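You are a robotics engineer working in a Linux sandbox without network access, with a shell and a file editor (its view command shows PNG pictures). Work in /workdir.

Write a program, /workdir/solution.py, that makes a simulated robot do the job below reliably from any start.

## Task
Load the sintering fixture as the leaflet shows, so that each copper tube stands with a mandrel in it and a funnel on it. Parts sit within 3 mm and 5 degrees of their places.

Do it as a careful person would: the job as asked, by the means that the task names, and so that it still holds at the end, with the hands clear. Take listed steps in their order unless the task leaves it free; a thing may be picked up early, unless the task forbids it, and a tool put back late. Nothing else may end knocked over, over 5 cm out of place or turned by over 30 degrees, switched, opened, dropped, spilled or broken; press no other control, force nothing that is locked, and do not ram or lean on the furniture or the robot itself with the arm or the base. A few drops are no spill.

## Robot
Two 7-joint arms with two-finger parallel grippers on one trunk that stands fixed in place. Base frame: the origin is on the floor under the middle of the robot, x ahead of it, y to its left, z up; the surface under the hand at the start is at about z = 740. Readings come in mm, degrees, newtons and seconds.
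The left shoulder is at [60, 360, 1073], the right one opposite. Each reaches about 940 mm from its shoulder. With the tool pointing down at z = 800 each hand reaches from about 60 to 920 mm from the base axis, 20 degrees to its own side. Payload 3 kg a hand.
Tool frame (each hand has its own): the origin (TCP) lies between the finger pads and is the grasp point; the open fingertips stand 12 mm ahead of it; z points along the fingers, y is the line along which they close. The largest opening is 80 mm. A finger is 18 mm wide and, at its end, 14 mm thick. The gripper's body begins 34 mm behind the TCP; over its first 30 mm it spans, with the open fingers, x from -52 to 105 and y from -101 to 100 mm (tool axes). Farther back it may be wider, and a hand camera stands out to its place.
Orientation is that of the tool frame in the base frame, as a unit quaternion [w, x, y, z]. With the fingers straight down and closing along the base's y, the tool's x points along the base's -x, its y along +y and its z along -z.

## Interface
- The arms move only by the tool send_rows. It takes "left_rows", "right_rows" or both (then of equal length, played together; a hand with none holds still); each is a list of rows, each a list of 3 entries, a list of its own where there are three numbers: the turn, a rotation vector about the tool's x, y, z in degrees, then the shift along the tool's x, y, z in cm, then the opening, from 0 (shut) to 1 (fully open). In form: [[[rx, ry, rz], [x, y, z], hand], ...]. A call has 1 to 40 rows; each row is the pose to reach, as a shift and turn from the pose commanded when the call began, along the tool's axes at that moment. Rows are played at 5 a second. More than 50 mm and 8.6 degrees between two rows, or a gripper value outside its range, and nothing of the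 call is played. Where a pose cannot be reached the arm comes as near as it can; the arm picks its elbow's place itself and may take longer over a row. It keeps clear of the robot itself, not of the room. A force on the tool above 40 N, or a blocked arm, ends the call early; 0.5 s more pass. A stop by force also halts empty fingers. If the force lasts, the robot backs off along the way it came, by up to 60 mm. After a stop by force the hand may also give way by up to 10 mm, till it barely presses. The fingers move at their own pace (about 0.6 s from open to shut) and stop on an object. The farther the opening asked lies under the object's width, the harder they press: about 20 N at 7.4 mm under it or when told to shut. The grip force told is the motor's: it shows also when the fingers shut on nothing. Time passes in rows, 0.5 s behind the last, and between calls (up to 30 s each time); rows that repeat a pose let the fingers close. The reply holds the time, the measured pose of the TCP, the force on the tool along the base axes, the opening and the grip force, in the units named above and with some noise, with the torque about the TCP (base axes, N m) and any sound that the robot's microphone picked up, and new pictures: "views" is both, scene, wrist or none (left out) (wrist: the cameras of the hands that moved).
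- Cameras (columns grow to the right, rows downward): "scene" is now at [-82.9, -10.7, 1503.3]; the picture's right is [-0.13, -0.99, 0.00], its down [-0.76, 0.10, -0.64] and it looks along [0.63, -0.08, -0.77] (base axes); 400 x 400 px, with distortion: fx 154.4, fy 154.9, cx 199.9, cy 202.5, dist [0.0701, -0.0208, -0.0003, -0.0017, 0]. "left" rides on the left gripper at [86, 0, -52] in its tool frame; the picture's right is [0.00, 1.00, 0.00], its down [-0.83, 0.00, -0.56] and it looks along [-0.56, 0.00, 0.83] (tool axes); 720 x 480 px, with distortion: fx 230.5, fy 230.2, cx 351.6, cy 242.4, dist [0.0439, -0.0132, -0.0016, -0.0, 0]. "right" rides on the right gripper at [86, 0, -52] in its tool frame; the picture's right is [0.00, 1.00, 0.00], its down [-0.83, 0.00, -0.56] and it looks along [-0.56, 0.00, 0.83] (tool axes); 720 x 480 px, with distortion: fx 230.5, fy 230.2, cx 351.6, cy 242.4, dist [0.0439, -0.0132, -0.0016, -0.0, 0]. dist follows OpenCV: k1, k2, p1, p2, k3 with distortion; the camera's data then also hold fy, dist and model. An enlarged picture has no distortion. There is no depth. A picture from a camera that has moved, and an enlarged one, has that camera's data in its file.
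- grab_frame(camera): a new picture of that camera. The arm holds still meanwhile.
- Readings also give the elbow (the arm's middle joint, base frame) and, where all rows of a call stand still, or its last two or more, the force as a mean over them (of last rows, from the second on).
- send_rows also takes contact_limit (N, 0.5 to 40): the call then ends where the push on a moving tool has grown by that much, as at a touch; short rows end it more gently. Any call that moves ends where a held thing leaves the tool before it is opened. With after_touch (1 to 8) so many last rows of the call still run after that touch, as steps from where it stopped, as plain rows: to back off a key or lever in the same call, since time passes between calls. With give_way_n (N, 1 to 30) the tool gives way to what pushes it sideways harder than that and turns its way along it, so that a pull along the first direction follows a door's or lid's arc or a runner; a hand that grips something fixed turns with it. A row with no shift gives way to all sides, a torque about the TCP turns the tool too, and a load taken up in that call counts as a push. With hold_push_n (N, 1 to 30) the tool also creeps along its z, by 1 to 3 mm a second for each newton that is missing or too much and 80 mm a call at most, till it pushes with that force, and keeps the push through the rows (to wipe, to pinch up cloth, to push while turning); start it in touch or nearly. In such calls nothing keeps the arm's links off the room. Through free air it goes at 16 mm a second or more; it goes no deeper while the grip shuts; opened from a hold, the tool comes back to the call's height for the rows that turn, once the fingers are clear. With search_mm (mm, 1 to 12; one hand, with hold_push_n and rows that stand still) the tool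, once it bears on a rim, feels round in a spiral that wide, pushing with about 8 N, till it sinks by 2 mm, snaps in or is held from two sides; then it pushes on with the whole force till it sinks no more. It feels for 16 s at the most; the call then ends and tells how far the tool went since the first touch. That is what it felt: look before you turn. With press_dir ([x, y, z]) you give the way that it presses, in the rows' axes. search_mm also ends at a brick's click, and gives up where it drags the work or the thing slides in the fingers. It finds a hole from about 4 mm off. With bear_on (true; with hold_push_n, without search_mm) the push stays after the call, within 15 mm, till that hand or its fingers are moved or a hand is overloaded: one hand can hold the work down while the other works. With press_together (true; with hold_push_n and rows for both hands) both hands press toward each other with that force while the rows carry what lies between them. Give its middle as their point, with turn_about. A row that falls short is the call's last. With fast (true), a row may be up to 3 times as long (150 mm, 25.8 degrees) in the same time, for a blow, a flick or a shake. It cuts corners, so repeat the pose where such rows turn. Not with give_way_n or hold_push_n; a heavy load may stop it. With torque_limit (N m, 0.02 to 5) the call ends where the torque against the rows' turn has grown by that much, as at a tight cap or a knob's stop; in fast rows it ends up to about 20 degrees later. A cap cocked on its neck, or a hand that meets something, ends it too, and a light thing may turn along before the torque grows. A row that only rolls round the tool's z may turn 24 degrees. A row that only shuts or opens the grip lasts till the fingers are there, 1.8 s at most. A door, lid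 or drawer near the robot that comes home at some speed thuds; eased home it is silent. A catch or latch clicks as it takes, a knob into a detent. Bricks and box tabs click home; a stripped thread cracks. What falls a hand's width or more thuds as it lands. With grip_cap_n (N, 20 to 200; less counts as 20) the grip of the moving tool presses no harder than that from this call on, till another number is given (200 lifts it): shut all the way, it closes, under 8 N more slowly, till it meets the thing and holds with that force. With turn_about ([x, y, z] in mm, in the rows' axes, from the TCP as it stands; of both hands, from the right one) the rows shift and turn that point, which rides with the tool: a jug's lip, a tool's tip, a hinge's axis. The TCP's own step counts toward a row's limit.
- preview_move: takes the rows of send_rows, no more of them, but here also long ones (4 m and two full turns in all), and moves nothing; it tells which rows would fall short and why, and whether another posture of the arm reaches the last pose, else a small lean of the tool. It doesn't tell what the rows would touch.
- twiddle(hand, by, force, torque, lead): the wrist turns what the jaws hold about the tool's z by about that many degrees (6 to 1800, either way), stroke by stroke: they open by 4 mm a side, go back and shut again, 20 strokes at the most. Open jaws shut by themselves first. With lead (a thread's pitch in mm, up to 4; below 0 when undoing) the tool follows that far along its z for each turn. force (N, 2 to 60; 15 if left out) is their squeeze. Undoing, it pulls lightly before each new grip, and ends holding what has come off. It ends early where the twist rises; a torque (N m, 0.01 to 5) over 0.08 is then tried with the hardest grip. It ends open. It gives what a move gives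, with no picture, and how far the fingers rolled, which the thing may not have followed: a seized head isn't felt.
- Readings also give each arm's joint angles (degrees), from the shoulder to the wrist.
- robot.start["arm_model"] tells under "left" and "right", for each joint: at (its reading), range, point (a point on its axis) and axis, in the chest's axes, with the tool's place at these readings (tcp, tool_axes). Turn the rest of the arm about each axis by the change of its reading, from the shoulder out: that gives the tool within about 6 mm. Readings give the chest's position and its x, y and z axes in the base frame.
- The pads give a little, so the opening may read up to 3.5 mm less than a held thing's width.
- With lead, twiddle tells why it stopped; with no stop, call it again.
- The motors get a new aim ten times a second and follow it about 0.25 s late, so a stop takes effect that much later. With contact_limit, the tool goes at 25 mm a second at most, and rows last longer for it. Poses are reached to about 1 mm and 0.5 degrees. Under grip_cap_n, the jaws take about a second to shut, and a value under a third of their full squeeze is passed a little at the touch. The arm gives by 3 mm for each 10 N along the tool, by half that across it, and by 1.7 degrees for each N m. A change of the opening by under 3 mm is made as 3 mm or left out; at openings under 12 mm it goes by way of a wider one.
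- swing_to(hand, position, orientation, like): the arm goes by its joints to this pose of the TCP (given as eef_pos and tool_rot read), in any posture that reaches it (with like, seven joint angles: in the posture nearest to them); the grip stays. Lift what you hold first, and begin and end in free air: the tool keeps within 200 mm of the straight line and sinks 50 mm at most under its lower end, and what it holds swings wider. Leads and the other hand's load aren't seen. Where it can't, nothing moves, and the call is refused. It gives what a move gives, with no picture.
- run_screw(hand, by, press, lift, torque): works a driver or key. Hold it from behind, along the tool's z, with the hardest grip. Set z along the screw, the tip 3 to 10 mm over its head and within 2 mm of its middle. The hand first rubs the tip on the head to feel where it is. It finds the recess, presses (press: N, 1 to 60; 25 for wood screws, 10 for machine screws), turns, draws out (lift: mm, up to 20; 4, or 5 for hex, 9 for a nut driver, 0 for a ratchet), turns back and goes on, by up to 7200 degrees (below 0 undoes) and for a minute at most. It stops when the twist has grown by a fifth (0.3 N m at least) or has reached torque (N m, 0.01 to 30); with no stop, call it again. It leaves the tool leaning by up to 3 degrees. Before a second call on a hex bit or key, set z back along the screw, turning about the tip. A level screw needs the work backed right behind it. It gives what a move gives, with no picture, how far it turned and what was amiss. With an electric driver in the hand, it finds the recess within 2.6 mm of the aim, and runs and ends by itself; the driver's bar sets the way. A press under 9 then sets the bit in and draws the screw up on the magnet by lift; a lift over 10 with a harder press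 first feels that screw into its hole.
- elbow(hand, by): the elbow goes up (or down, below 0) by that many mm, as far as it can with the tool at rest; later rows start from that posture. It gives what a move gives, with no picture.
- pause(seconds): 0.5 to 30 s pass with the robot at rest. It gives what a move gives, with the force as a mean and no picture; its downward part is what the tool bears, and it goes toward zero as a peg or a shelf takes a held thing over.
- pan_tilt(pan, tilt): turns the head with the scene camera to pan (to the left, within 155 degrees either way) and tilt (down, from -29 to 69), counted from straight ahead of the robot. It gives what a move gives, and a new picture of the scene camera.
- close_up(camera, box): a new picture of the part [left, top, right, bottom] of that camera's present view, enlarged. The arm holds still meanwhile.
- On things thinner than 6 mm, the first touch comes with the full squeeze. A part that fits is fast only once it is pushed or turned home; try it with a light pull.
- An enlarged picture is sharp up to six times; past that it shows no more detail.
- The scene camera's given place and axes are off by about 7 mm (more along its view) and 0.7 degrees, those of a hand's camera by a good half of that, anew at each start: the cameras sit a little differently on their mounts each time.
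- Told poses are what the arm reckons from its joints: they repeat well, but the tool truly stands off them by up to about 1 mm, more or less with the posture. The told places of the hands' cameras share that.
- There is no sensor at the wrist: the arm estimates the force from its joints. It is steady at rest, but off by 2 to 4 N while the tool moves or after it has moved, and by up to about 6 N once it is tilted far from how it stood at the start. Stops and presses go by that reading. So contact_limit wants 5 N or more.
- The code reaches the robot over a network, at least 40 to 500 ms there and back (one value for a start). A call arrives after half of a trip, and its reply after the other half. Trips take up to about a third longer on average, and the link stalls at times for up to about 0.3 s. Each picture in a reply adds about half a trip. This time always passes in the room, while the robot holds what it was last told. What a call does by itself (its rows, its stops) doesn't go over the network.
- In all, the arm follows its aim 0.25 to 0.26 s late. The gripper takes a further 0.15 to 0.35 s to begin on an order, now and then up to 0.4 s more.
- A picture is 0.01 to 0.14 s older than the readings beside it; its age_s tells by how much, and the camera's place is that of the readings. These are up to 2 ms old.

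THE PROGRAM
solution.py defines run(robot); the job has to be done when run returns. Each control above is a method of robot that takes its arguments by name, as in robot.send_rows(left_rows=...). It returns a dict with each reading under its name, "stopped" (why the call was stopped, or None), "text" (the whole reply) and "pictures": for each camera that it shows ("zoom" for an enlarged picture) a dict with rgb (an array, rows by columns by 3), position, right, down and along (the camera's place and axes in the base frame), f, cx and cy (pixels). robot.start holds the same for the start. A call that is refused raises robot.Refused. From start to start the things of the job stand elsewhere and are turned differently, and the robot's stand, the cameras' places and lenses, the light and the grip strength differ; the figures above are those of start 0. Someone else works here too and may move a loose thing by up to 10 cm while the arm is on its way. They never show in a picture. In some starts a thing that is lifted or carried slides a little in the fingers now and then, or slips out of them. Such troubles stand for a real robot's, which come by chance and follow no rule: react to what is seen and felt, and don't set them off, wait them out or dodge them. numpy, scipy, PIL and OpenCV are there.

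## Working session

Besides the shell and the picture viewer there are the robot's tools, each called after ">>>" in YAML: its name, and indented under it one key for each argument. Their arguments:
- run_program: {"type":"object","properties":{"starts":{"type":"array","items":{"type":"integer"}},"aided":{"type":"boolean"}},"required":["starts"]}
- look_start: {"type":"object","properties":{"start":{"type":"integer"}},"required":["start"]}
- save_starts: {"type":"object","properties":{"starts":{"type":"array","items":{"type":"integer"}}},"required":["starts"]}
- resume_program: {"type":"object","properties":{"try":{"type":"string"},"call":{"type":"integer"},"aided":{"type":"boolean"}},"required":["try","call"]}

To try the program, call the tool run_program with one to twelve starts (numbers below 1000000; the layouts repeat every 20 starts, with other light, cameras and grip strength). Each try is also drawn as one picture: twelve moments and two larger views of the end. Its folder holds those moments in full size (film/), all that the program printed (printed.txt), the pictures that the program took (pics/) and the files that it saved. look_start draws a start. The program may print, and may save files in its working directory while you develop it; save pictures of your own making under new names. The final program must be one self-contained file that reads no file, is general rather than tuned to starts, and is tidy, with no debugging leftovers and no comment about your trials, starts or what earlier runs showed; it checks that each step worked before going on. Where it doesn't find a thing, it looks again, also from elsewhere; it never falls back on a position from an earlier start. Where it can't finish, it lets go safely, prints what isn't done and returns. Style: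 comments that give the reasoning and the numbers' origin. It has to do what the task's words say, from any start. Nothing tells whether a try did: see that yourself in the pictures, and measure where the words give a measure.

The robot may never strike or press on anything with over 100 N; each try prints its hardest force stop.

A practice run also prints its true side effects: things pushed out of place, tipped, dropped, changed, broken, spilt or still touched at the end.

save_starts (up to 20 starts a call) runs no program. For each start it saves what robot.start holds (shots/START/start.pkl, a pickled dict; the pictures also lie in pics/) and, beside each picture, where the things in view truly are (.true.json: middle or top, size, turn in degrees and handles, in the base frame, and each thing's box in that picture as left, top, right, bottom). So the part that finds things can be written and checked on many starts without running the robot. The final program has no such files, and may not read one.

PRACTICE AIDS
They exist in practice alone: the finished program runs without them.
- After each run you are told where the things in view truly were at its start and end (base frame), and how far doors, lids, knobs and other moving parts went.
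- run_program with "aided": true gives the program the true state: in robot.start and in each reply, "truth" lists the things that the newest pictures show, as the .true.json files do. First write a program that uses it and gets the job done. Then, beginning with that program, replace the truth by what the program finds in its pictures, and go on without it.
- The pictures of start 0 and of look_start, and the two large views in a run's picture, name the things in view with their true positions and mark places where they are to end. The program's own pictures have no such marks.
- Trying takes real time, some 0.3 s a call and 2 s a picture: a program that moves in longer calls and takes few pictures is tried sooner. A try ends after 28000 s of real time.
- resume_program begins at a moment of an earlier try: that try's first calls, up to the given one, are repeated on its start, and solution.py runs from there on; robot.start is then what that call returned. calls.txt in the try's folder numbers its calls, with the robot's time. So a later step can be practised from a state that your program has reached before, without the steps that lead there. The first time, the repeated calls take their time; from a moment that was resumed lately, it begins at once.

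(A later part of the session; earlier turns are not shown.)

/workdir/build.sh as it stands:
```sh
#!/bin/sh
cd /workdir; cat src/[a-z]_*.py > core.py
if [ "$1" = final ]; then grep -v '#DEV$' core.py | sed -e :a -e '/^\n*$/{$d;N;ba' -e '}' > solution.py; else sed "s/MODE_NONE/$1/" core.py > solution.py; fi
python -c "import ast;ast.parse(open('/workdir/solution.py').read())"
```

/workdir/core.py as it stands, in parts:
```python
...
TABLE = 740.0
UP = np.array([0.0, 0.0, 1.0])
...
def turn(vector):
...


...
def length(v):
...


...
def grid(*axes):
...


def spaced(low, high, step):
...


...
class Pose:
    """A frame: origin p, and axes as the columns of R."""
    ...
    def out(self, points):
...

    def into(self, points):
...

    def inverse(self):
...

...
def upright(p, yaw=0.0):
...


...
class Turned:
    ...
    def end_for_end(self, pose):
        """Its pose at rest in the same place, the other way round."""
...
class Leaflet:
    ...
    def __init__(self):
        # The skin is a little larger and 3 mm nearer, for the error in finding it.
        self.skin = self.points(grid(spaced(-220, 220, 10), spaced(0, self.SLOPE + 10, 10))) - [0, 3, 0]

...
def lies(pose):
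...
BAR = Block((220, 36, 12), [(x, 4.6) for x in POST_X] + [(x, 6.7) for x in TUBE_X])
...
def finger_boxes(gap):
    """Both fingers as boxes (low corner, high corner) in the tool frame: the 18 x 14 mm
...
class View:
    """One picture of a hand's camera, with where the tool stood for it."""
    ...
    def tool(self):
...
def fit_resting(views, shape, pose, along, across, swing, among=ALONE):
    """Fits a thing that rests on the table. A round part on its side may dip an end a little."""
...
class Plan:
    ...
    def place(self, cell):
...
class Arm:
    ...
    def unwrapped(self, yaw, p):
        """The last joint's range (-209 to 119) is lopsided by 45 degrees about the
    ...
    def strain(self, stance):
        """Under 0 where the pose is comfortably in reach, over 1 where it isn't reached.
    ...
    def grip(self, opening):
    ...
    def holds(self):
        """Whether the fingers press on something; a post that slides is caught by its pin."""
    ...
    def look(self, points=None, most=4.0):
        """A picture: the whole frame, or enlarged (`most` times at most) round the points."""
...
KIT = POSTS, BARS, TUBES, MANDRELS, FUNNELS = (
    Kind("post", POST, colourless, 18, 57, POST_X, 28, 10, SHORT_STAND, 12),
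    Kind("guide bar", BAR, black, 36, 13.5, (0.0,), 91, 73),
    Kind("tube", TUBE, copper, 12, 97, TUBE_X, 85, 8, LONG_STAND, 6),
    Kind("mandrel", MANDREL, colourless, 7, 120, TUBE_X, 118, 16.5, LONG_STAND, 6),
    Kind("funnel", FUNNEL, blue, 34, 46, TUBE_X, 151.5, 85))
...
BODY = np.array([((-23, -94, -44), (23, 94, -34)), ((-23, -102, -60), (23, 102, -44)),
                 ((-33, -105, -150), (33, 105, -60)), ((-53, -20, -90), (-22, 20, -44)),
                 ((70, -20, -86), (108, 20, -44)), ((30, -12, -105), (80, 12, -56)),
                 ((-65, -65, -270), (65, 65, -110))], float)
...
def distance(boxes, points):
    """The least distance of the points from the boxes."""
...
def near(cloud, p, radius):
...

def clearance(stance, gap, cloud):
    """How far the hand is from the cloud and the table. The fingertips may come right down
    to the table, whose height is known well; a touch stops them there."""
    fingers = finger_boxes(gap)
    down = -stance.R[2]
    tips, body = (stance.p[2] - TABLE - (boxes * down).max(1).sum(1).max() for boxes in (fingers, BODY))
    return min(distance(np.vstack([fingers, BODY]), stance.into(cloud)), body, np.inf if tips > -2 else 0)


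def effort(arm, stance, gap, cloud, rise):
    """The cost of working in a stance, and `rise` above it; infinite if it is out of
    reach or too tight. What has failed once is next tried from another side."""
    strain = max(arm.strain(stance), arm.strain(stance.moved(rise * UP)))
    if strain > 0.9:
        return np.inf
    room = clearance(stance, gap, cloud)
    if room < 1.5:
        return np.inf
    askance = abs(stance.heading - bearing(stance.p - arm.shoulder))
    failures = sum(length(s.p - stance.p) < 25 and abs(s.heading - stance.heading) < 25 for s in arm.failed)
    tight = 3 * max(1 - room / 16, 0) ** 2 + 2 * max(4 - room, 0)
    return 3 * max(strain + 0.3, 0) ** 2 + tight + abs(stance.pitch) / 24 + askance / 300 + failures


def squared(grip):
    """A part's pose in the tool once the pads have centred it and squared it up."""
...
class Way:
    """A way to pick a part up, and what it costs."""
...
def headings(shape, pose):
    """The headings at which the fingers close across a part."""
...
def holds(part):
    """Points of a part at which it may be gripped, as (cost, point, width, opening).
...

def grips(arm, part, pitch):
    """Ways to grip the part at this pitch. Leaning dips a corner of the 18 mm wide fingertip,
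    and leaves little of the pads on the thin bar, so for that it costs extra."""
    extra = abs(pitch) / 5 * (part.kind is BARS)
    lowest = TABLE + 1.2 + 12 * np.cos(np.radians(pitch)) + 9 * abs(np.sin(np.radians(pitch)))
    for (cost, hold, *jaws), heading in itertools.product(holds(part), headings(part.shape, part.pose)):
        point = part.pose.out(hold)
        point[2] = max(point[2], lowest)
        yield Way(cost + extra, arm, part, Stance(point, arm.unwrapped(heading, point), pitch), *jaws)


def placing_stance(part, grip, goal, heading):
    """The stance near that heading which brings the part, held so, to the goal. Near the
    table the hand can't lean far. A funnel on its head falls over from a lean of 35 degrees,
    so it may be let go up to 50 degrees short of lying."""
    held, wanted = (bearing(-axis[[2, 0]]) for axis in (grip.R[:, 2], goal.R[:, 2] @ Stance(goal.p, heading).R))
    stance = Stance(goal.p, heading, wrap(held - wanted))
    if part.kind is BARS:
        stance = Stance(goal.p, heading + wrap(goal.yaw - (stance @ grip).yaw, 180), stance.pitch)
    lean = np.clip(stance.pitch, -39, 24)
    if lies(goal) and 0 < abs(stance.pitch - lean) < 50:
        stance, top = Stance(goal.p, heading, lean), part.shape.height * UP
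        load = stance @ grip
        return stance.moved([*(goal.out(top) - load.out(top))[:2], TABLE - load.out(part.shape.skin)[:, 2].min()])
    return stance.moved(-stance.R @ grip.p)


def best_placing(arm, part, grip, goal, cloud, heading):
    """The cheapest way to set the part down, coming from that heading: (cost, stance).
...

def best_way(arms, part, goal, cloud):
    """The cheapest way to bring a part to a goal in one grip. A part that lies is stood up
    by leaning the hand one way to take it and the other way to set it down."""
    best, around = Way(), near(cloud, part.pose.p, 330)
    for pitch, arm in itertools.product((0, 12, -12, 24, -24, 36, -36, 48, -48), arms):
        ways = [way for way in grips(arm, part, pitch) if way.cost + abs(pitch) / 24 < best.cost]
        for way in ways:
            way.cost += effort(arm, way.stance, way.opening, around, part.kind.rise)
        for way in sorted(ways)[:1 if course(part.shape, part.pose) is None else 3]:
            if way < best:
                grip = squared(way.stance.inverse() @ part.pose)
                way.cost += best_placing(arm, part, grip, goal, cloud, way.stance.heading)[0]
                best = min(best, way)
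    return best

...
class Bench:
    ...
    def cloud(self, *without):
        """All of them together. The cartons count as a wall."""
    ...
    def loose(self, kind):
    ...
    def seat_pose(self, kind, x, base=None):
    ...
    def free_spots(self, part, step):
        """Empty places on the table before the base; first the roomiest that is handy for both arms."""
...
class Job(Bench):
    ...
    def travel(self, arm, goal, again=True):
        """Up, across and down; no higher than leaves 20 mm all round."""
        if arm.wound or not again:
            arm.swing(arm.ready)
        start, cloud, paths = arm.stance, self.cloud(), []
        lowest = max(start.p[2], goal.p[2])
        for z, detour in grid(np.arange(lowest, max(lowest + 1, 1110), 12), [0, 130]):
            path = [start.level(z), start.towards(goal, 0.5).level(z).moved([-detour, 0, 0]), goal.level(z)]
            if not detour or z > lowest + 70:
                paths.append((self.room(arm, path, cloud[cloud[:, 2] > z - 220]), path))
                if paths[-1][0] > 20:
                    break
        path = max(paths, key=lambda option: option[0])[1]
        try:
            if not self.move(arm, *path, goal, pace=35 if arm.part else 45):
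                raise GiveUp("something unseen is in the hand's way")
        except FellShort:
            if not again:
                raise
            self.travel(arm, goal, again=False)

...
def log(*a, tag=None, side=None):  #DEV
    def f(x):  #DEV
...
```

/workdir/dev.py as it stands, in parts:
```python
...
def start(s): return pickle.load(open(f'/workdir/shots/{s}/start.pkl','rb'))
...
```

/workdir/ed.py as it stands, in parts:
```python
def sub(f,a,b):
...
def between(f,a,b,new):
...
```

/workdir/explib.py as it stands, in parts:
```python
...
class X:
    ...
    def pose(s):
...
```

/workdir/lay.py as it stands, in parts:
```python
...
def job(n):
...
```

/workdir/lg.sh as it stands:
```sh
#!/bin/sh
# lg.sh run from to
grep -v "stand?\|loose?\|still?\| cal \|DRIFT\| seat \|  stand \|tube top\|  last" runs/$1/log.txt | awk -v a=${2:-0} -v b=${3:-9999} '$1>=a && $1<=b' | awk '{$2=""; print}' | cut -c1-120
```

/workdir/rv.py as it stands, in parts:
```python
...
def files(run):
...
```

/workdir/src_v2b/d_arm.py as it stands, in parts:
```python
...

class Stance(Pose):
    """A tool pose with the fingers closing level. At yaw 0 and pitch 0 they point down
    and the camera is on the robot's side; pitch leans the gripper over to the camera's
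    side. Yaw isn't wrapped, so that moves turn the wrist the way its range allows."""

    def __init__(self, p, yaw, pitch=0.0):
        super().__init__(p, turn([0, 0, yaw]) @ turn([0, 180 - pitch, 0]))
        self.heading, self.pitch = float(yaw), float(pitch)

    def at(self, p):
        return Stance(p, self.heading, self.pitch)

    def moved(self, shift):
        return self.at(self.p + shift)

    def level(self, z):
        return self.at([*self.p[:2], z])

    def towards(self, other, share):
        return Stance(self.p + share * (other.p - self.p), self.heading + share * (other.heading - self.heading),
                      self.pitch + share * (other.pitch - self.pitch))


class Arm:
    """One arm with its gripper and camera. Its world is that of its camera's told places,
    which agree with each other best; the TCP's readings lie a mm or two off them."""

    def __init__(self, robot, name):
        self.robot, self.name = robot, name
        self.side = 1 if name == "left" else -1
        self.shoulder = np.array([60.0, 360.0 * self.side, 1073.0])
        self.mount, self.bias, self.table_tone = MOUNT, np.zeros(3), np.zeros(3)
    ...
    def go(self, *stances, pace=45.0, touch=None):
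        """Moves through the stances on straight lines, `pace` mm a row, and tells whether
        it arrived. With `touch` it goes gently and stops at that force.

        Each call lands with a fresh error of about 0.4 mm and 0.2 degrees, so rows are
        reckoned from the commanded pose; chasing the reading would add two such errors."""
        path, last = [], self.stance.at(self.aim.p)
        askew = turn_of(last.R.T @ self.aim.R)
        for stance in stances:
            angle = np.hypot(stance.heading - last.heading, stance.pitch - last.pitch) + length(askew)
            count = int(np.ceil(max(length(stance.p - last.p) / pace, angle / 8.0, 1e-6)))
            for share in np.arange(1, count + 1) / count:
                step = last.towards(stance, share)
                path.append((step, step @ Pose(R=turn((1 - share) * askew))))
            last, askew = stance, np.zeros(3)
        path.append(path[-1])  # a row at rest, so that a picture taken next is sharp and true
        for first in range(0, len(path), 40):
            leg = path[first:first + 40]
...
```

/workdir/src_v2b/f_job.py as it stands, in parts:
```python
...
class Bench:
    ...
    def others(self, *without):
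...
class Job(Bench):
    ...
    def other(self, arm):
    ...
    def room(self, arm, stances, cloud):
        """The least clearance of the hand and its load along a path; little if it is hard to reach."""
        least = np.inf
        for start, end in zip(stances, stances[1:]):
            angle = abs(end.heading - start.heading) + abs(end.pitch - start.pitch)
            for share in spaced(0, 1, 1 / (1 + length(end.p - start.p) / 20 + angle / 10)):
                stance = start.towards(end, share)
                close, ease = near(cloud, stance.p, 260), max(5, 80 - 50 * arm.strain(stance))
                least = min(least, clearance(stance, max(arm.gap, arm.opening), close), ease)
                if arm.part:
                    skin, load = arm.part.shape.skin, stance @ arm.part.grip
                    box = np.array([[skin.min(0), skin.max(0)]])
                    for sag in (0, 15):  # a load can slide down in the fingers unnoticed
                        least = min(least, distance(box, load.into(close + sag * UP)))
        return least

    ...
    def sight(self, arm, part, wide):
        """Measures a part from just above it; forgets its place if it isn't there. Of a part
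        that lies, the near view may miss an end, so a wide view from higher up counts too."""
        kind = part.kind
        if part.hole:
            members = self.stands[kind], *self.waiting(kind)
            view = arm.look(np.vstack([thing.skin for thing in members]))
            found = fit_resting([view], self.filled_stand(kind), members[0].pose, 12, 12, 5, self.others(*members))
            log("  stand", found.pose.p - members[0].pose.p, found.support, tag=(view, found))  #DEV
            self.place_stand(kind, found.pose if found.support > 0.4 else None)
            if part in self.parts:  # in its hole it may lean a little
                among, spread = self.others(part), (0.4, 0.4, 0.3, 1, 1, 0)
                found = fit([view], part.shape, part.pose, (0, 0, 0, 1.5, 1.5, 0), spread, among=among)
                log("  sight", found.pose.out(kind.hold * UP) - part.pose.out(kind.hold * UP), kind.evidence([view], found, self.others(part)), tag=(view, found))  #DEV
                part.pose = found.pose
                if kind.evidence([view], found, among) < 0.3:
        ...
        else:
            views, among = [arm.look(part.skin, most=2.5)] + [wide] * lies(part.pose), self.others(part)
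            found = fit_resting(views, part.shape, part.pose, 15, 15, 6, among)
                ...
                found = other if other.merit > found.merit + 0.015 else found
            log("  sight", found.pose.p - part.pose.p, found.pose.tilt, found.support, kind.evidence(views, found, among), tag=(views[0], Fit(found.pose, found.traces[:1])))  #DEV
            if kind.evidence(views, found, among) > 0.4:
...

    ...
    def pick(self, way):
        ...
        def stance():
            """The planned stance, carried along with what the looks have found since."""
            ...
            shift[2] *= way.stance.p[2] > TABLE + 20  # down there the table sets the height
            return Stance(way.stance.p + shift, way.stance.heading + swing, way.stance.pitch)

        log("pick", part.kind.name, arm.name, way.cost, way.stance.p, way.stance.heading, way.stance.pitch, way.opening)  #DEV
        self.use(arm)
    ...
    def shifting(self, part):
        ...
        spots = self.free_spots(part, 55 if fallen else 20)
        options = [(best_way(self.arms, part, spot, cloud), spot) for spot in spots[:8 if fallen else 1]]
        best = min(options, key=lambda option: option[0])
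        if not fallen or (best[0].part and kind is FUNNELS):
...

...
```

```bash
cd /workdir && python - <<'E'
from ed import *
between('d_arm.py','class Stance(Pose):','class Arm:','''class Stance(Pose):
    """A tool pose. At yaw 0 and pitch 0 the fingers point down and the camera is on the
    robot's side; pitch leans the gripper over to the camera's side, roll to one finger's.
    Yaw isn't wrapped, so that moves turn the wrist the way its range allows."""

    def __init__(self, p, yaw, pitch=0.0, roll=0.0):
        super().__init__(p, turn([0, 0, yaw]) @ turn([0, 180 - pitch, 0]) @ turn([roll, 0, 0]))
        self.heading, self.pitch, self.roll = self.angles = np.array([yaw, pitch, roll], float)

    def at(self, p):
        return Stance(p, *self.angles)

    def moved(self, shift):
        return self.at(self.p + shift)

    def level(self, z):
        return self.at([*self.p[:2], z])

    def towards(self, other, share):
        return Stance(self.p + share * (other.p - self.p), *(self.angles + share * (other.angles - self.angles)))


''')
sub('d_arm.py',"angle = np.hypot(stance.heading - last.heading, stance.pitch - last.pitch) + length(askew)","angle = length(stance.angles - last.angles) + length(askew)")
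sub('f_job.py',"angle = abs(end.heading - start.heading) + abs(end.pitch - start.pitch)","angle = abs(end.angles - start.angles).sum()")
sub('f_job.py',"return Stance(way.stance.p + shift, way.stance.heading + swing, way.stance.pitch)","return Stance(way.stance.p + shift, *(way.stance.angles + [swing, 0, 0]))")
sub('f_job.py',"way.stance.heading, way.stance.pitch, way.opening)  #DEV","way.stance.angles, way.opening)  #DEV")
E
grep -n "Stance(" src/*.py | grep -v DEV
```

```text
src/d_arm.py:12:class Stance(Pose):
src/d_arm.py:22:        return Stance(p, *self.angles)
src/d_arm.py:31:        return Stance(self.p + share * (other.p - self.p), *(self.angles + share * (other.angles - self.angles)))
src/d_arm.py:52:        self.rest = Stance([340, 500 * self.side, 1090], -55 * self.side, 30)
src/d_arm.py:53:        self.ready = Stance([610, 320 * self.side, 1070], 0)
src/d_arm.py:55:        self.stance = Stance(self.aim.p, yaw, np.degrees(np.arctan2(-self.aim.R[2, 0], -self.aim.R[2, 2])))
src/e_plan.py:183:        yield Way(cost + extra, arm, part, Stance(point, arm.unwrapped(heading, point), pitch), *jaws)
src/e_plan.py:190:    held, wanted = (bearing(-axis[[2, 0]]) for axis in (grip.R[:, 2], goal.R[:, 2] @ Stance(goal.p, heading).R))
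src/e_plan.py:191:    stance = Stance(goal.p, heading, wrap(held - wanted))
src/e_plan.py:193:        stance = Stance(goal.p, heading + wrap(goal.yaw - (stance @ grip).yaw, 180), stance.pitch)
src/e_plan.py:196:        stance, top = Stance(goal.p, heading, lean), part.shape.height * UP
src/f_job.py:251:            stance = Stance([*(point - back * reach)[:2], height + up], bearing(reach) + swing)
src/f_job.py:266:                arm.go(arm.stance.level(max(z, arm.stance.p[2])), Stance([x, y * arm.side - 25, z], 0))
src/f_job.py:298:            arm.go(Stance([*point[:2], z], bearing(reach) + yaw * arm.side, pitch))
src/f_job.py:302:        arm.go(Stance([480, 330 * arm.side - 25, 1090], 0))
src/f_job.py:377:            return Stance(way.stance.p + shift, *(way.stance.angles + [swing, 0, 0]))
```

```bash
cd /workdir && python - <<'E'
from ed import *
between('e_plan.py','def clearance(stance, gap, cloud):','def effort(','''def lowest(stance, boxes):
    """The height over the table of the lowest corner of boxes that ride on the tool."""
    return stance.p[2] - TABLE + (boxes * stance.R[2]).min(1).sum(1).min()


def clearance(stance, gap, cloud):
    """How far the hand is from the cloud and the table. The fingertips may come right down
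    to the table, whose height is known well; a touch stops them there."""
    fingers = finger_boxes(gap)
    if lowest(stance, fingers) < -2:
        return 0.0
    return min(distance(np.vstack([fingers, BODY]), stance.into(cloud)), lowest(stance, BODY))


''')
between('e_plan.py','def grips(arm, part, pitch):','def placing_stance(','''def grips(arm, part, pitch, roll=0):
    """Ways to grip the part at this lean. Leaning dips a corner of a fingertip, so the hand
    stays higher; that leaves little of the pads on the thin bar, so there it costs extra."""
    extra = (abs(pitch) + abs(roll)) / 5 * (part.kind is BARS)
    for (cost, hold, width, opening), heading in itertools.product(holds(part), headings(part.shape, part.pose)):
        point = part.pose.out(hold)
        stance = Stance(point, arm.unwrapped(heading, point), pitch, roll)
        stance = stance.moved(max(1.2 - lowest(stance, finger_boxes(opening)), 0) * UP)
        yield Way(cost + extra, arm, part, stance, width, opening)


''')
between('e_plan.py','def best_way(arms','        for way in ways:','''def best_way(arms, part, goal, cloud):
    """The cheapest way to bring a part to a goal in one grip. A part that lies is stood up
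    by leaning the hand one way to take it and the other way to set it down. Beside something
    tall the hand may roll away from it; that grip will do to lay the bar somewhere else."""
    best, around = Way(), near(cloud, part.pose.p, 330)
    leans = [(pitch, 0) for pitch in (0, 12, -12, 24, -24, 36, -36, 48, -48)]
    if part.kind is BARS and goal.p[2] < TABLE + 20:
        leans[1:] = (0, 6), (0, -6), *leans[1:]
    for (pitch, roll), arm in itertools.product(leans, arms):
        ways = [way for way in grips(arm, part, pitch, roll) if way.cost + abs(pitch) / 24 < best.cost]
''')
sub('f_job.py',"""        lowest = max(start.p[2], goal.p[2])
        for z, detour in grid(np.arange(lowest, max(lowest + 1, 1110), 12), [0, 130]):""","""        low = max(start.p[2], goal.p[2])
        for z, detour in grid(np.arange(low, max(low + 1, 1110), 12), [0, 130]):""")
sub('f_job.py',"if not detour or z > lowest + 70:","if not detour or z > low + 70:")
sub('a_geometry.py',"spaced(0, self.SLOPE + 10, 10))) - [0, 3, 0]","spaced(0, self.SLOPE + 10, 5))) - [0, 3, 0]")
E
sh build.sh; time python t31.py
cat > t33.py <<'E'
import lay,core,sys
from core import *
j=lay.job(int(sys.argv[1])); p=j.loose(BARS)[0]; cloud=j.cloud(p)
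for spot in j.free_spots(p,20)[:40:4]:
    w=best_way(j.arms,p,spot,cloud)
    if not w.part: print(spot.p,'none'); continue
    c,s=best_placing(w.arm,p,squared(w.stance.inverse()@p.pose),spot,cloud,w.stance.heading)
    print(spot.p,round(w.cost,1),w.arm.name,w.stance.angles,p.pose.into(w.stance.p).round(1),'room',round(clearance(w.stance,w.opening,cloud),1),'strain',round(w.arm.strain(w.stance),2),'place',round(c,1),s.angles,round(w.arm.strain(s),2))
E
python t33.py 3
```

```text
0 later 2.3 cost 2.3 right pitch 0.0 at [-24.   0.  14.] strain 0.50 -0.15 room 38 t 0.6 
1 later 1.3 cost 1.3 left pitch 0.0 at [-24.   0.  13.] strain 0.13 -0.49 room 31 t 0.4 
2 later 4.3 cost 4.3 left pitch 0.0 at [31.  0. 13.] strain 0.32 0.46 room 12 t 0.6 shift 8.2 -12.0 no
3 later 12.5 cost 12.5 right pitch 12.0 at [-31.   8.  15.] strain 0.24 -0.01 room 2 t 3.3 shift 6.1 0.0 YES
4 later 2.5 cost 2.5 left pitch 0.0 at [-24.   0.  14.] strain 0.54 -0.50 room 20 t 0.3 
5 later 2.3 cost 2.3 right pitch 0.0 at [-24.  -0.  13.] strain 0.49 -0.49 room 23 t 0.5 
6 later 1.9 cost 1.9 right pitch 0.0 at [24. -0. 13.] strain 0.43 -0.36 room 30 t 0.5 
7 later 1.6 cost 1.6 left pitch 0.0 at [-24.  -0.  14.] strain 0.28 -0.49 room 20 t 0.4 
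8 later 1.1 cost 1.1 left pitch 0.0 at [-24.   0.  13.] strain 0.22 -0.31 room 48 t 0.3 
9 later 1.4 cost 1.4 right pitch 0.0 at [-24.   0.  14.] strain -0.10 -0.36 room 7 t 0.4 
10 later 0.8 cost 0.8 left pitch 0.0 at [24.  0. 14.] strain -0.11 0.03 room 16 t 0.3 
11 later 1.0 cost 1.0 right pitch 0.0 at [24.  0. 14.] strain 0.17 -0.50 room 43 t 0.4 
12 later 2.9 cost 2.9 left pitch 0.0 at [24. 18. 14.] strain -0.21 -0.34 room 6 t 0.4 
13 later 0.7 cost 0.7 right pitch 0.0 at [-24.   0.  14.] strain 0.03 -0.36 room 23 t 0.5 
14 later 1.4 cost 1.4 left pitch 0.0 at [-24.   0.  14.] strain 0.31 -0.44 room 20 t 0.5 
15 later 3.2 cost 3.2 right pitch 0.0 at [24.  0. 14.] strain -0.08 0.64 room 20 t 0.9 shift 1.2 0.0 YES
16 later 0.4 cost 0.4 right pitch 0.0 at [-24.  -0.  14.] strain -0.27 -0.14 room 30 t 0.5 
17 later 1.2 cost 1.2 right pitch 0.0 at [-24.  -0.  14.] strain -0.06 0.18 room 20 t 0.5 
18 later 0.8 cost 0.8 right pitch 0.0 at [24. -0. 14.] strain -0.11 -0.49 room 33 t 0.5 
19 later 1.1 cost 1.1 left pitch 0.0 at [-24.  -0.  14.] strain -0.31 -0.34 room 8 t 0.2 
[ 445. -110.  740.] 6.1 left [-90.   0.  -6.] [24.   4.  17.3] room 5.6 strain 0.29 place 2.0 [-90.   0.   0.] 0.35
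[565. 370. 740.] 7.5 left [-90.   0.  -6.] [24.   4.  17.3] room 5.6 strain 0.29 place 3.4 [-90.   0.   0.] 0.72
[465. -90. 740.] 8.3 right [90.  0.  6.] [-24.    4.   17.3] room 5.6 strain 0.31 place 4.2 [90.  0.  0.] 0.85
[ 445. -230.  740.] 4.3 left [-90.   0.  -6.] [24.   4.  17.3] room 5.6 strain 0.29 place 0.2 [-90.   0.   0.] -0.13
[465. 370. 740.] 15.9 right [90. 12.  0.] [-31.    8.   14.8] room 2.1 strain 0.24 place 4.4 [90. 12.  0.] 0.82
[ 465. -130.  740.] 5.0 left [-90.   0.  -6.] [24.   4.  17.3] room 5.6 strain 0.29 place 0.9 [-90.   0.   0.] 0.22
[ 445. -330.  740.] 8.5 left [-90.   0.  -6.] [31.   4.  17.3] room 5.6 strain 0.22 place 3.8 [-90.   0.   0.] 0.53
[ 445. -450.  740.] 15.3 right [90. 12.  0.] [-31.    8.   14.8] room 2.1 strain 0.24 place 3.7 [90. 12.  0.] 0.68
[445. 350. 740.] 13.0 right [90. 12.  0.] [-31.    8.   14.8] room 2.1 strain 0.24 place 1.4 [90. 12.  0.] 0.23
[ 485. -490.  740.] 14.4 right [90. 12.  0.] [-31.    8.   14.8] room 2.1 strain 0.24 place 2.8 [90. 12.  0.] 0.5
real	0m29.921s
user	0m27.334s
sys	0m2.753s
```

```bash
cd /workdir && python - <<'E'
from ed import *
between('f_job.py',"            views, among = [arm.look(part.skin, most=2.5)]",'            log("  sight", found.pose.p - part.pose.p, found.pose.tilt','''            views, among = [arm.look(part.skin, most=2.5)], self.others(part)
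            views += [wide] * (kind is BARS or lies(part.pose))
            found = fit_resting(views, part.shape, part.pose, 15, 15, 6, among)
            # Which end is which shows best from near. And the bar, shifted along itself by
            # one hole, would still half fit its old place.
            if kind is not MANDRELS:
                rival = (fit_resting([wide], BAR, part.pose, 110, 15, 6, among).pose if kind is BARS
                         else part.shape.end_for_end(part.pose))
                other = fit_resting(views, part.shape, rival, 15, 15, 6, among)
                found = other if other.merit > found.merit + 0.015 else found
''')
sub('f_job.py','''Of a part
        that lies, the near view may miss an end, so a wide view from higher up counts too."""''','''Of the bar
        or a part that lies, the near view may miss an end, so a wide view from higher up counts too."""''')
E
sh build.sh; cat replay.py | head -80; grep -h -A3 "pick guide" runs/082*/log.txt | head -40
```

```text
"""Replays a recording against the current code, as long as the calls agree in kind."""
import rv,sys,time,core,numpy as np
class End(Exception): pass
class Robot:
    Refused=KeyError
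    def __init__(s,run,upto): s.run=run; s.start,s.calls,_=rv.rec(run); s.i=0; s.upto=upto
    def __getattr__(s,name):
        def call(**k):
            if s.i>=min(s.upto,len(s.calls)) or s.calls[s.i][0]!=name: raise End
            r=s.calls[s.i][2]; s.i+=1; core._N[0]=s.i
            return {**r,'pictures':{c:{**p,'n':s.i,'rgb':rv.pic(s.run,s.i)[:,:,::-1].copy()} for c,p in r['pictures'].items()}}
        return call
def job(run,upto=999):
    core._LOG.clear(); core._TAGS.clear(); j=core.Job(Robot(run,upto))
    try: j.work()
    except End: pass
    except core.GiveUp as e: print(e)
    return j
if __name__=='__main__':
    import resource
    for run in sys.argv[2:]:
        t=time.time(); job(run,int(sys.argv[1])); print(run,round(time.time()-t),'s',resource.getrusage(0).ru_maxrss//1024,'MB'); print('\n'.join(core._LOG))
 89   187 pick guide bar left 2.99 [531.1 -196.6 753.5] -91.06 0.00 80
 91   192   still? [648.2 -224.2 739.9] 0.96 0.91 0.77
 91   192   still? [548.7 -220.9 740.0] 1.00 0.91 0.79
 91   192   still? [845.6 -338.1 739.9] 1.00 0.73 0.60
--
106   217 pick guide bar left 1.01 [526.7 -197.3 753.5] -90.87 0.00 52
108   224   still? [648.2 -224.2 739.9] 1.00 0.91 0.77
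108   224   still? [530.4 -221.4 740.0] 1.00 0.91 0.81
108   224   still? [845.6 -338.1 739.9] 1.00 0.73 0.60
--
 84   156 pick guide bar right 2.29 [448.4 46.1 753.3] 86.98 0.00 50
 86   159   still? [447.2 22.2 739.8] 0.95 0.96 0.78
 88   162   sight [0.0 -0.7 0.6] 0.00 0.87 0.87
 91   165   steady [-0.2 0.2 -0.0] 0.00 0.83
--
 84   181 pick guide bar left 4.42 [528.5 -229.9 753.4] -86.24 0.00 50
 87   191   swing right [0.2 0.2 0.1]
 89   196   swing left [-0.1 -0.2 -0.2]
 91   201   still? [530.5 -260.9 739.9] 1.00 0.89 0.77
--
 96   200 pick guide bar right 8.19 [748.1 -78.0 753.3] 89.74 0.00 60
 98   207   still? [756.2 -47.0 739.8] 1.00 0.84 0.55
 98   207   still? [609.3 53.2 740.1] 0.89 0.70 0.58
 98   207   still? [559.9 -48.0 740.1] 1.00 0.85 0.51
--
142   288 pick guide bar right 11.58 [747.8 -68.4 753.8] 89.73 0.00 60
144   293   still? [755.9 -44.4 740.3] 1.00 0.86 0.53
144   293   still? [609.3 53.2 740.1] 0.89 0.71 0.58
144   293   still? [559.9 -48.0 740.1] 1.00 0.87 0.52
--
146   295 pick guide bar right 16.41 [748.4 -59.9 754.8] -90.34 -12.00 52
148   306   still? [752.6 -28.9 740.5] 1.00 0.88 0.55
148   306   still? [609.3 53.2 740.1] 0.93 0.99 0.44
148   306   still? [559.9 -48.0 740.1] 1.00 0.85 0.53
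--
175   357 pick guide bar right 15.12 [580.3 -49.0 755.8] 33.36 -24.00 52
177   367   still? [561.5 -251.6 739.9] 0.90 0.87 0.76
177   367   still? [559.9 -48.0 740.1] 0.97 0.81 0.62
179   370   sight [-5.0 -3.4 0.1] 0.00 0.34 0.34
--
```

```bash
cd /workdir && cat rv.py | head -40; sed -n 1,30p slides.py; sh lg.sh 082_start72 89 112
```

```text
import sys,pickle,glob,cv2,numpy as np
import functools
@functools.lru_cache(None)
def rec(run): return pickle.load(open(f'/workdir/runs/{run}/rec.pkl','rb'))
import functools
@functools.lru_cache(None)
def files(run):
    F=sorted((f for f in glob.glob(f'/workdir/runs/{run}/pics/*.png') if not f.split('/')[-1].startswith('000')),key=lambda f:int(f.split('/')[-1].split('_')[0]))
    N=[i for i,c in enumerate(rec(run)[1],1) for _ in c[2]['pictures']]
    assert len(F)==len(N),(len(F),len(N))
    return dict(zip(N,F))
def pic(run,n): return cv2.imread(files(run)[n])
def show(run,ns,out='v.png',cols=3,scale=1,dots=True):
    T=rec(run)[2]; ims=[]
    for n in ns:
        im=cv2.resize(pic(run,n)[:480,:720],None,fx=scale,fy=scale,interpolation=cv2.INTER_CUBIC); im=cv2.copyMakeBorder(im,0,int(480*scale)-im.shape[0],0,int(720*scale)-im.shape[1],0)
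        for k,t in enumerate([t for t in T if t['n']==n]):
            if dots:
                for u in t['uv']: cv2.circle(im,tuple(np.rint(((u+.5)*scale-.5)*16).astype(int).tolist()),12,[(0,0,255),(0,255,0),(255,0,255)][k%3],-1,cv2.LINE_AA,4)
            cv2.putText(im,t['line'][:80],(3,14+14*k),0,.42,(0,255,255))
        ims.append(im)
    while len(ims)%cols: ims.append(ims[0]*0)
    cv2.imwrite(out,np.vstack([np.hstack(ims[i:i+cols]) for i in range(0,len(ims),cols)]))
def calls(run,a,b):
    for i,(name,k,r) in enumerate(rec(run)[1],1):
        if a<=i<=b and name=='send_rows':
            h='left' if 'left_rows' in k else 'right'
            print(i,h,len(k[h+'_rows']),np.round(k[h+'_rows'][-1][1],1),k.get('contact_limit'),r[h+'_eef_pos'],r[h+'_wrist_force'],r[h+'_finger_gap'],r[h+'_joint angles'],(r['stopped'] or '')[:160])
if __name__=='__main__':
    if sys.argv[2]=='c': calls(sys.argv[1],int(sys.argv[3]),int(sys.argv[4]))
    else: show(sys.argv[1],[int(a) for a in sys.argv[2:]],cols=2 if len(sys.argv)<=6 else 3)
import glob,re,numpy as np,collections
N=collections.Counter()
for f in sorted(glob.glob('runs/*/log.txt')):
    run=f.split('/')[1]; L=open(f).read().split('\n')
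    if run<'010' or run[:3] in('013','015'): continue
    ev=[]; inj=False; n=0
    for k,l in enumerate(L):
        w=l[10:].split()
        if not w: continue
        if w[0]=='pick': kind=w[1]; inj=False
        if w[0]=='grip': N[kind]+=1; n+=1
        if w[0]=='inject': inj=True
        if 'SLID' in l and not inj:
            v=[np.array(m.split(),float) for m in re.findall(r'\[([-\d. ]+)\]',l)]
            d=max(v[:2],key=lambda a:abs(a[2]))
            if abs(d[2])>2.5: ev.append(f'{kind}:{-d[2]:.0f}')
        if w[0]=='SLIPPED' and 'DROP' not in L[k-1]: ev.append(kind+':OUT')
    if ev: print(run,n,' '.join(ev))
print(N)
89  check [0.0 0.3 2.0] 0.28 0.75 0.75
89  pick guide bar left 2.99 [531.1 -196.6 753.5] -91.06 0.00 80
93  sight [-0.0 1.4 0.4] 0.00 0.78 0.78
96  steady [-0.1 -0.2 0.4] 0.00 0.71
97  grip 35.80 [-24.3 0.0 13.1] [1.3 0.6 -1.2]
98  STOP left [531.2 -195.6 797.4] stopped in row 4 (left hand): the held thing left the tool; the commanded pose is now
98  SLIPPED [531.2 -195.6 797.4] [0.1 1.0 43.9] 0.00 []
106  found guide bar [530.4 -221.4 746.0] 0.00 0.72
106  pick guide bar left 1.01 [526.7 -197.3 753.5] -90.87 0.00 52
110  sight [0.4 0.0 0.3] 0.00 0.79 0.79
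```

```bash
cd /workdir && cat > t34.py <<'E'
import glob,rv,core,types,numpy as np,re,sys
from core import *
from multiprocessing import Pool
def view(run,n,t):
    r=rv.rec(run)[1][n-1][2]; (c,p),=r['pictures'].items()
    arm=types.SimpleNamespace(gap=t['gap'],bias=t['bias'],mount=Pose(*t['mount']),table_tone=t['tone'],name=t['arm'])
    return View({**p,'rgb':rv.pic(run,n)[:,:,::-1].copy()},arm)
def one(run):
    try: L=open(f'runs/{run}/log.txt').read().split('\n'); T=rv.rec(run)[2]; rv.files(run)
    except Exception as e: return []
    out=[]; kind=None
    for l in L:
        w=l[10:].split()
        if w[:1]==['pick']: kind=w[1]
        if kind=='guide' and w[:1]==['sight']:
            t=[t for t in T if t['line']==l][0]; n=t['n']
            if rv.rec(run)[1][n-3][0]!='grab_frame' or float(w[-1])<0.5: continue
            near,wide=view(run,n,t),view(run,n-2,t); true=Pose(*t['pose']); rng=np.random.default_rng(n); res=[]
            for off in (0,48,-48,30,-75,95):
                g=true@upright([off,rng.uniform(-8,8)*(off!=0),0],rng.uniform(-4,4)*(off!=0)); views=[near,wide]
                found=fit_resting(views,BAR,g,15,15,6); rival=fit_resting([wide],BAR,g,110,15,6).pose
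                other=fit_resting(views,BAR,rival,15,15,6); f=other if other.merit>found.merit+0.015 else found
                res.append(f"{true.into(f.pose.p)[0]:5.1f}/{f.support:.2f}({found.support:.2f})")
            out.append(run+' '+' '.join(res)); break
    return out
if __name__=='__main__':
    R=sorted(f.split('/')[1] for f in glob.glob('runs/*/rec.pkl'))[-60:]
    with Pool(2) as P:
        for o in P.imap(one,R):
            for l in o: print(l,flush=True)
E
time python t34.py
```

```text
044_start48   0.2/0.79(0.79)   0.2/0.79(0.66)   0.2/0.79(0.53)   0.2/0.79(0.54)   0.2/0.79(0.40)   0.2/0.79(0.62)
044_start67  -0.1/0.75(0.75)  -0.1/0.75(0.66)  -0.1/0.75(0.50)  -0.1/0.75(0.65)  -0.1/0.75(0.38)  -0.1/0.75(0.62)
044_start81   0.7/0.67(0.67)   0.8/0.67(0.63)   0.8/0.67(0.49)   0.8/0.67(0.62)   0.8/0.67(0.39)   0.8/0.67(0.61)
045_start49  -0.0/0.72(0.72)  -0.0/0.72(0.52)  -0.0/0.72(0.64)  -0.0/0.72(0.49)  -0.0/0.72(0.48)  -0.0/0.72(0.39)
045_start50   0.1/0.78(0.78)   0.1/0.78(0.67)   0.1/0.78(0.51)   0.1/0.78(0.63)   0.1/0.78(0.38)   0.1/0.78(0.60)
046_start121   0.0/0.78(0.78)   0.0/0.78(0.68)   0.0/0.78(0.54)   0.0/0.78(0.68)   0.0/0.78(0.41)   0.0/0.78(0.65)
046_start52   0.0/0.75(0.75)  -0.0/0.75(0.66)  -0.0/0.75(0.50)  -0.0/0.75(0.66)  -0.0/0.75(0.37)  -0.0/0.75(0.61)
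046_start53  -0.2/0.71(0.71)  -0.2/0.71(0.48)  -0.2/0.71(0.62)  -0.2/0.71(0.47)  -0.2/0.71(0.45)  -0.2/0.71(0.37)
046_start55  -0.2/0.76(0.76)  -0.2/0.76(0.54)  -0.2/0.76(0.65)  -0.2/0.76(0.53)  -0.2/0.76(0.46)  -0.2/0.76(0.40)
047_start56  -0.2/0.80(0.80)  -0.2/0.80(0.53)  -0.2/0.80(0.68)  -0.2/0.80(0.53)  -0.2/0.80(0.51)  -0.2/0.80(0.40)
047_start57  -0.0/0.80(0.80)  -0.0/0.80(0.53)  -0.0/0.80(0.66)  -0.0/0.80(0.52)  -0.0/0.80(0.48)  -0.0/0.80(0.39)
047_start58   0.0/0.73(0.73)   0.2/0.72(0.50)   0.1/0.73(0.64)   0.2/0.72(0.48)   0.2/0.72(0.51)   0.2/0.72(0.39)
047_start59   0.2/0.78(0.78)   0.2/0.78(0.66)   0.2/0.78(0.51)   0.2/0.78(0.62)   0.2/0.78(0.37)   0.2/0.78(0.59)
047_start60   0.0/0.79(0.79)   0.0/0.79(0.57)   0.0/0.79(0.58)   0.0/0.79(0.57)   0.0/0.79(0.43)   0.0/0.79(0.45)
047_start62  -0.0/0.74(0.74)  -0.0/0.73(0.55)  -0.0/0.73(0.55)  -0.0/0.73(0.52)  -0.0/0.73(0.40)  -0.0/0.73(0.47)
048_start63  -0.0/0.78(0.78)  -0.0/0.78(0.52)  -0.0/0.78(0.58)  -0.0/0.78(0.50)  -0.0/0.78(0.45)  -0.0/0.78(0.42)
048_start64   0.3/0.77(0.77)   0.3/0.77(0.60)   0.3/0.77(0.53)   0.3/0.77(0.59)   0.3/0.77(0.41)   0.3/0.77(0.55)
048_start65  -0.0/0.74(0.74)  -0.0/0.74(0.52)  -0.0/0.74(0.56)  -0.0/0.74(0.52)  -0.0/0.74(0.40)  -0.0/0.74(0.40)
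048_start66   0.1/0.75(0.75)   0.1/0.75(0.56)   0.1/0.75(0.59)   0.1/0.75(0.54)   0.1/0.75(0.45)   0.1/0.75(0.44)
048_start68   0.2/0.76(0.76)   0.3/0.76(0.66)   0.3/0.76(0.52)   0.3/0.76(0.55)   0.3/0.76(0.40)   0.3/0.76(0.61)
048_start69   0.1/0.77(0.77)   0.1/0.77(0.54)   0.1/0.77(0.68)   0.1/0.77(0.54)   0.1/0.77(0.49)   0.1/0.77(0.42)
082_start72  -0.0/0.79(0.79)  -0.0/0.79(0.63)  -0.0/0.79(0.53)  -0.0/0.79(0.53)  -0.0/0.79(0.41)  -0.0/0.79(0.57)
082_start80  -0.0/0.83(0.83)  -0.0/0.83(0.54)  -0.0/0.83(0.73)  -0.0/0.83(0.49)  -0.0/0.83(0.55)  -0.0/0.83(0.39)
082_start82   0.0/0.76(0.76)   0.0/0.76(0.60)   0.0/0.76(0.51)   0.0/0.76(0.57)   0.0/0.76(0.41)   0.0/0.76(0.54)
082_start83  46.8/0.78(0.53)  46.8/0.78(0.78)  46.8/0.78(0.42)  46.7/0.78(0.78)  -0.1/0.53(0.31)  46.8/0.78(0.57)
082_start84   0.1/0.73(0.73)   0.0/0.72(0.67)   0.0/0.72(0.49)   0.0/0.72(0.66)   0.0/0.72(0.38)   0.0/0.72(0.62)
082_start86  -0.1/0.77(0.77)  -0.1/0.77(0.50)  -0.1/0.77(0.70)  -0.1/0.77(0.49)  -0.1/0.77(0.51)  -0.1/0.77(0.38)
real	1m8.638s
user	2m8.210s
sys	0m2.805s
```

```bash
cd /workdir && cat > t35.py <<'E'
import lay,core,sys
from core import *
from multiprocessing import Pool
def one(n):
    out=[]
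    for kind in (BARS,FUNNELS):
        j=lay.job(n); seat=j.seat_pose(kind,0)
        grown=[j.seat_pose(k,x).out(k.shape.skin) for k in KIT[:KIT.index(kind)] for x in k.xs]
        for p in j.loose(kind):
            if length(p.pose.p-j.base.pose.p)>230: continue
            later=best_way(j.arms,p,seat,np.vstack([j.cloud(p),*grown])).cost
            if later>3:
                S=j.free_spots(p,20)[:24:4]
                out.append(f"{n} {kind.name} {(p.pose.p-j.base.pose.p)[:2].round()} later {later:.1f} "+' '.join(f"{best_way(j.arms,p,s,j.cloud(p)).cost:.1f}@{s.p[0]:.0f},{s.p[1]:.0f}" for s in S))
    return out
if __name__=='__main__':
    with Pool(2) as P:
        for o in P.imap(one,range(20)):
            for l in o: print(l,flush=True)
E
time python t35.py
```

```text
2 guide bar [-130. -111.] later 4.3 8.2@485,-510 7.8@485,-550 7.8@465,-570 7.5@465,-590 2.8@545,-130 2.9@545,-230
3 guide bar [97. 51.] later 12.5 6.1@445,-110 7.5@565,370 8.3@465,-90 4.3@445,-230 15.9@465,370 5.0@465,-130
9 funnel [58. 44.] later inf 3.7@495,-90 3.7@495,-110 3.7@515,-90 3.7@495,30 3.6@615,-490 3.7@515,-50
13 funnel [53.  9.] later inf 2.7@495,-250 2.6@495,-210 2.3@595,-290 2.4@535,-250 2.3@595,-310 2.3@555,-250
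15 guide bar [-134.   20.] later 3.2 1.2@545,-30 0.9@545,-70 1.0@585,-10 1.0@565,10 0.8@585,10 0.9@585,-30
16 funnel [ 73. -67.] later 3.3 2.0@445,-70 1.9@445,-50 1.9@445,-190 1.7@485,-210 2.0@465,-150 1.7@445,-230
real	0m42.259s
user	1m7.738s
sys	0m15.773s
```

```bash
cd /workdir && python - <<'E'
from ed import *
sub('f_job.py',"        options = [(best_way(self.arms, part, spot, cloud), spot) for spot in spots[:8 if fallen else 1]]\n",
"        options = [(best_way(self.arms, part, spot, cloud), spot) for spot in (spots[:8] if fallen else spots[:16:4])]\n")
E
sh build.sh; time python t32.py 38 70 10
```

```text
[46. 27. 56. 41. 36. 37. 27. 23. 45. 38. 15. 45. 50.  3. 22. 18. 49. 35. 34. 64.]
200 direct 188 only shift 6 none 6
[[   0.   167.4 -305.   103.8   60.6]
 [   5.    85.6  289.4   59.9   42.7]
 [  17.   158.  -329.    87.8   61.6]
 [  19.   129.8   56.5   86.4   38.3]
 [  19.   107.    -1.9   94.8   39.2]
 [  19.   105.3   13.3   95.    41.8]]
real	5m9.559s
user	9m6.645s
sys	0m29.077s
```

>>> run_program:
  starts: [103,123,143]

```text
start 103: the program ran to its end; ended at 676 s after 366 calls; force stops 0; side effects: none; picture: runs/083_start103/film.png
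truly, at the start (base frame, mm): ceramic post middle [505.0, 152.0, 792.0], turned -99.0 degrees; ceramic post middle [498.0, 109.0, 792.0], turned -99.0 degrees; guide bar middle [757.0, 1.0, 746.0], turned 90.0 degrees; swaged tube middle [722.0, 271.0, 801.0], turned -120.0 degrees; swaged tube middle [700.0, 233.0, 801.0], turned -120.0 degrees; swaged tube middle [678.0, 195.0, 801.0], turned -120.0 degrees; steel mandrel middle [568.0, -207.0, 813.0], turned -97.0 degrees; steel mandrel middle [563.0, -251.0, 813.0], turned -97.0 degrees; steel mandrel middle [558.0, -295.0, 813.0], turned -97.0 degrees; powder funnel middle [608.0, 53.0, 765.0], turned 38.0 degrees; powder funnel middle [560.0, -49.0, 765.0], turned -138.0 degrees; powder funnel middle [618.0, -404.0, 765.0], turned -4.0 degrees; mandrel stand middle [563.0, -251.0, 755.0], turned -97.0 degrees; tube stand middle [700.0, 233.0, 755.0], turned -120.0 degrees; post stand middle [502.0, 131.0, 755.0], turned -99.0 degrees
truly, at the end (base frame, mm): ceramic post middle [660.0, -145.0, 791.0], turned -85.0 degrees; ceramic post middle [660.0, 45.0, 791.0], turned -114.0 degrees; guide bar middle [660.0, -50.0, 819.0], turned 90.0 degrees; swaged tube middle [660.0, -98.0, 803.0], turned -165.0 degrees; swaged tube middle [660.0, -50.0, 803.0], turned -165.0 degrees; swaged tube middle [660.0, -2.0, 803.0], turned -135.0 degrees; steel mandrel middle [659.0, -98.0, 823.0], turned -114.0 degrees; steel mandrel middle [659.0, -51.0, 823.0], turned -113.0 degrees; steel mandrel middle [660.0, -3.0, 823.0], turned -68.0 degrees; powder funnel middle [660.0, -2.0, 850.0], turned 172.0 degrees; powder funnel middle [660.0, -98.0, 850.0], turned -108.0 degrees; powder funnel middle [660.0, -50.0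, 850.0], turned -75.0 degrees
The fixture is loaded.

start 123: the program ran to its end; ended at 629 s after 321 calls; force stops 0; side effects: none; picture: runs/083_start123/film.png
truly, at the start (base frame, mm): ceramic post middle [505.0, 152.0, 792.0], turned -99.0 degrees; ceramic post middle [498.0, 109.0, 792.0], turned -99.0 degrees; guide bar middle [757.0, 1.0, 746.0], turned 90.0 degrees; swaged tube middle [722.0, 271.0, 801.0], turned -120.0 degrees; swaged tube middle [700.0, 233.0, 801.0], turned -120.0 degrees; swaged tube middle [678.0, 195.0, 801.0], turned -120.0 degrees; steel mandrel middle [568.0, -207.0, 813.0], turned -97.0 degrees; steel mandrel middle [563.0, -251.0, 813.0], turned -97.0 degrees; steel mandrel middle [558.0, -295.0, 813.0], turned -97.0 degrees; powder funnel middle [608.0, 53.0, 765.0], turned 38.0 degrees; powder funnel middle [560.0, -49.0, 765.0], turned -138.0 degrees; powder funnel middle [618.0, -404.0, 765.0], turned -4.0 degrees; mandrel stand middle [563.0, -251.0, 755.0], turned -97.0 degrees; post stand middle [502.0, 131.0, 755.0], turned -99.0 degrees; tube stand middle [700.0, 233.0, 755.0], turned -120.0 degrees
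truly, at the end (base frame, mm): ceramic post middle [660.0, -145.0, 791.0], turned -129.0 degrees; ceramic post middle [660.0, 45.0, 791.0], turned -116.0 degrees; guide bar middle [660.0, -50.0, 819.0], turned 90.0 degrees; swaged tube middle [660.0, -98.0, 803.0], turned -165.0 degrees; swaged tube middle [660.0, -50.0, 803.0], turned -165.0 degrees; swaged tube middle [660.0, -2.0, 803.0], turned -135.0 degrees; steel mandrel middle [660.0, -98.0, 823.0], turned -114.0 degrees; steel mandrel middle [660.0, -50.0, 823.0], turned -114.0 degrees; steel mandrel middle [660.0, -3.0, 824.0], turned -81.0 degrees; powder funnel middle [661.0, -50.0, 850.0], turned 144.0 degrees; powder funnel middle [660.0, -98.0, 850.0], turned -109.0 degrees; powder funnel middle [661.0, -2.0, 850.0], turned 71.0 degrees
The fixture is loaded.

start 143: the program ran to its end; ended at 659 s after 320 calls; force stops 0; side effects: none; picture: runs/083_start143/film.png
truly, at the start (base frame, mm): ceramic post middle [505.0, 152.0, 792.0], turned -99.0 degrees; ceramic post middle [498.0, 109.0, 792.0], turned -99.0 degrees; guide bar middle [757.0, 1.0, 746.0], turned 90.0 degrees; swaged tube middle [722.0, 271.0, 801.0], turned -120.0 degrees; swaged tube middle [700.0, 233.0, 801.0], turned -120.0 degrees; swaged tube middle [678.0, 195.0, 801.0], turned -120.0 degrees; steel mandrel middle [568.0, -207.0, 813.0], turned -97.0 degrees; steel mandrel middle [563.0, -251.0, 813.0], turned -97.0 degrees; steel mandrel middle [558.0, -295.0, 813.0], turned -97.0 degrees; powder funnel middle [608.0, 53.0, 765.0], turned 38.0 degrees; powder funnel middle [560.0, -49.0, 765.0], turned -138.0 degrees; powder funnel middle [618.0, -404.0, 765.0], turned -4.0 degrees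; mandrel stand middle [563.0, -251.0, 755.0], turned -97.0 degrees; tube stand middle [700.0, 233.0, 755.0], turned -120.0 degrees; post stand middle [502.0, 131.0, 755.0], turned -99.0 degrees; sintering leaflet middle [917.0, 81.0, 873.0], turned -87.0 degrees
truly, at the end (base frame, mm): ceramic post middle [660.0, -145.0, 791.0], turned -130.0 degrees; ceramic post middle [660.0, 45.0, 791.0], turned -116.0 degrees; guide bar middle [660.0, -50.0, 819.0], turned 90.0 degrees; swaged tube middle [660.0, -98.0, 803.0], turned -165.0 degrees; swaged tube middle [661.0, -50.0, 803.0], turned -165.0 degrees; swaged tube middle [660.0, -2.0, 803.0], turned -135.0 degrees; steel mandrel middle [660.0, -98.0, 823.0], turned -115.0 degrees; steel mandrel middle [661.0, -50.0, 824.0], turned -114.0 degrees; steel mandrel middle [660.0, -2.0, 823.0], turned -69.0 degrees; powder funnel middle [661.0, -50.0, 850.0], turned 143.0 degrees; powder funnel middle [660.0, -98.0, 850.0], turned -109.0 degrees; powder funnel middle [660.0, -2.0, 850.0], turned 71.0 degrees
The fixture is loaded.
```

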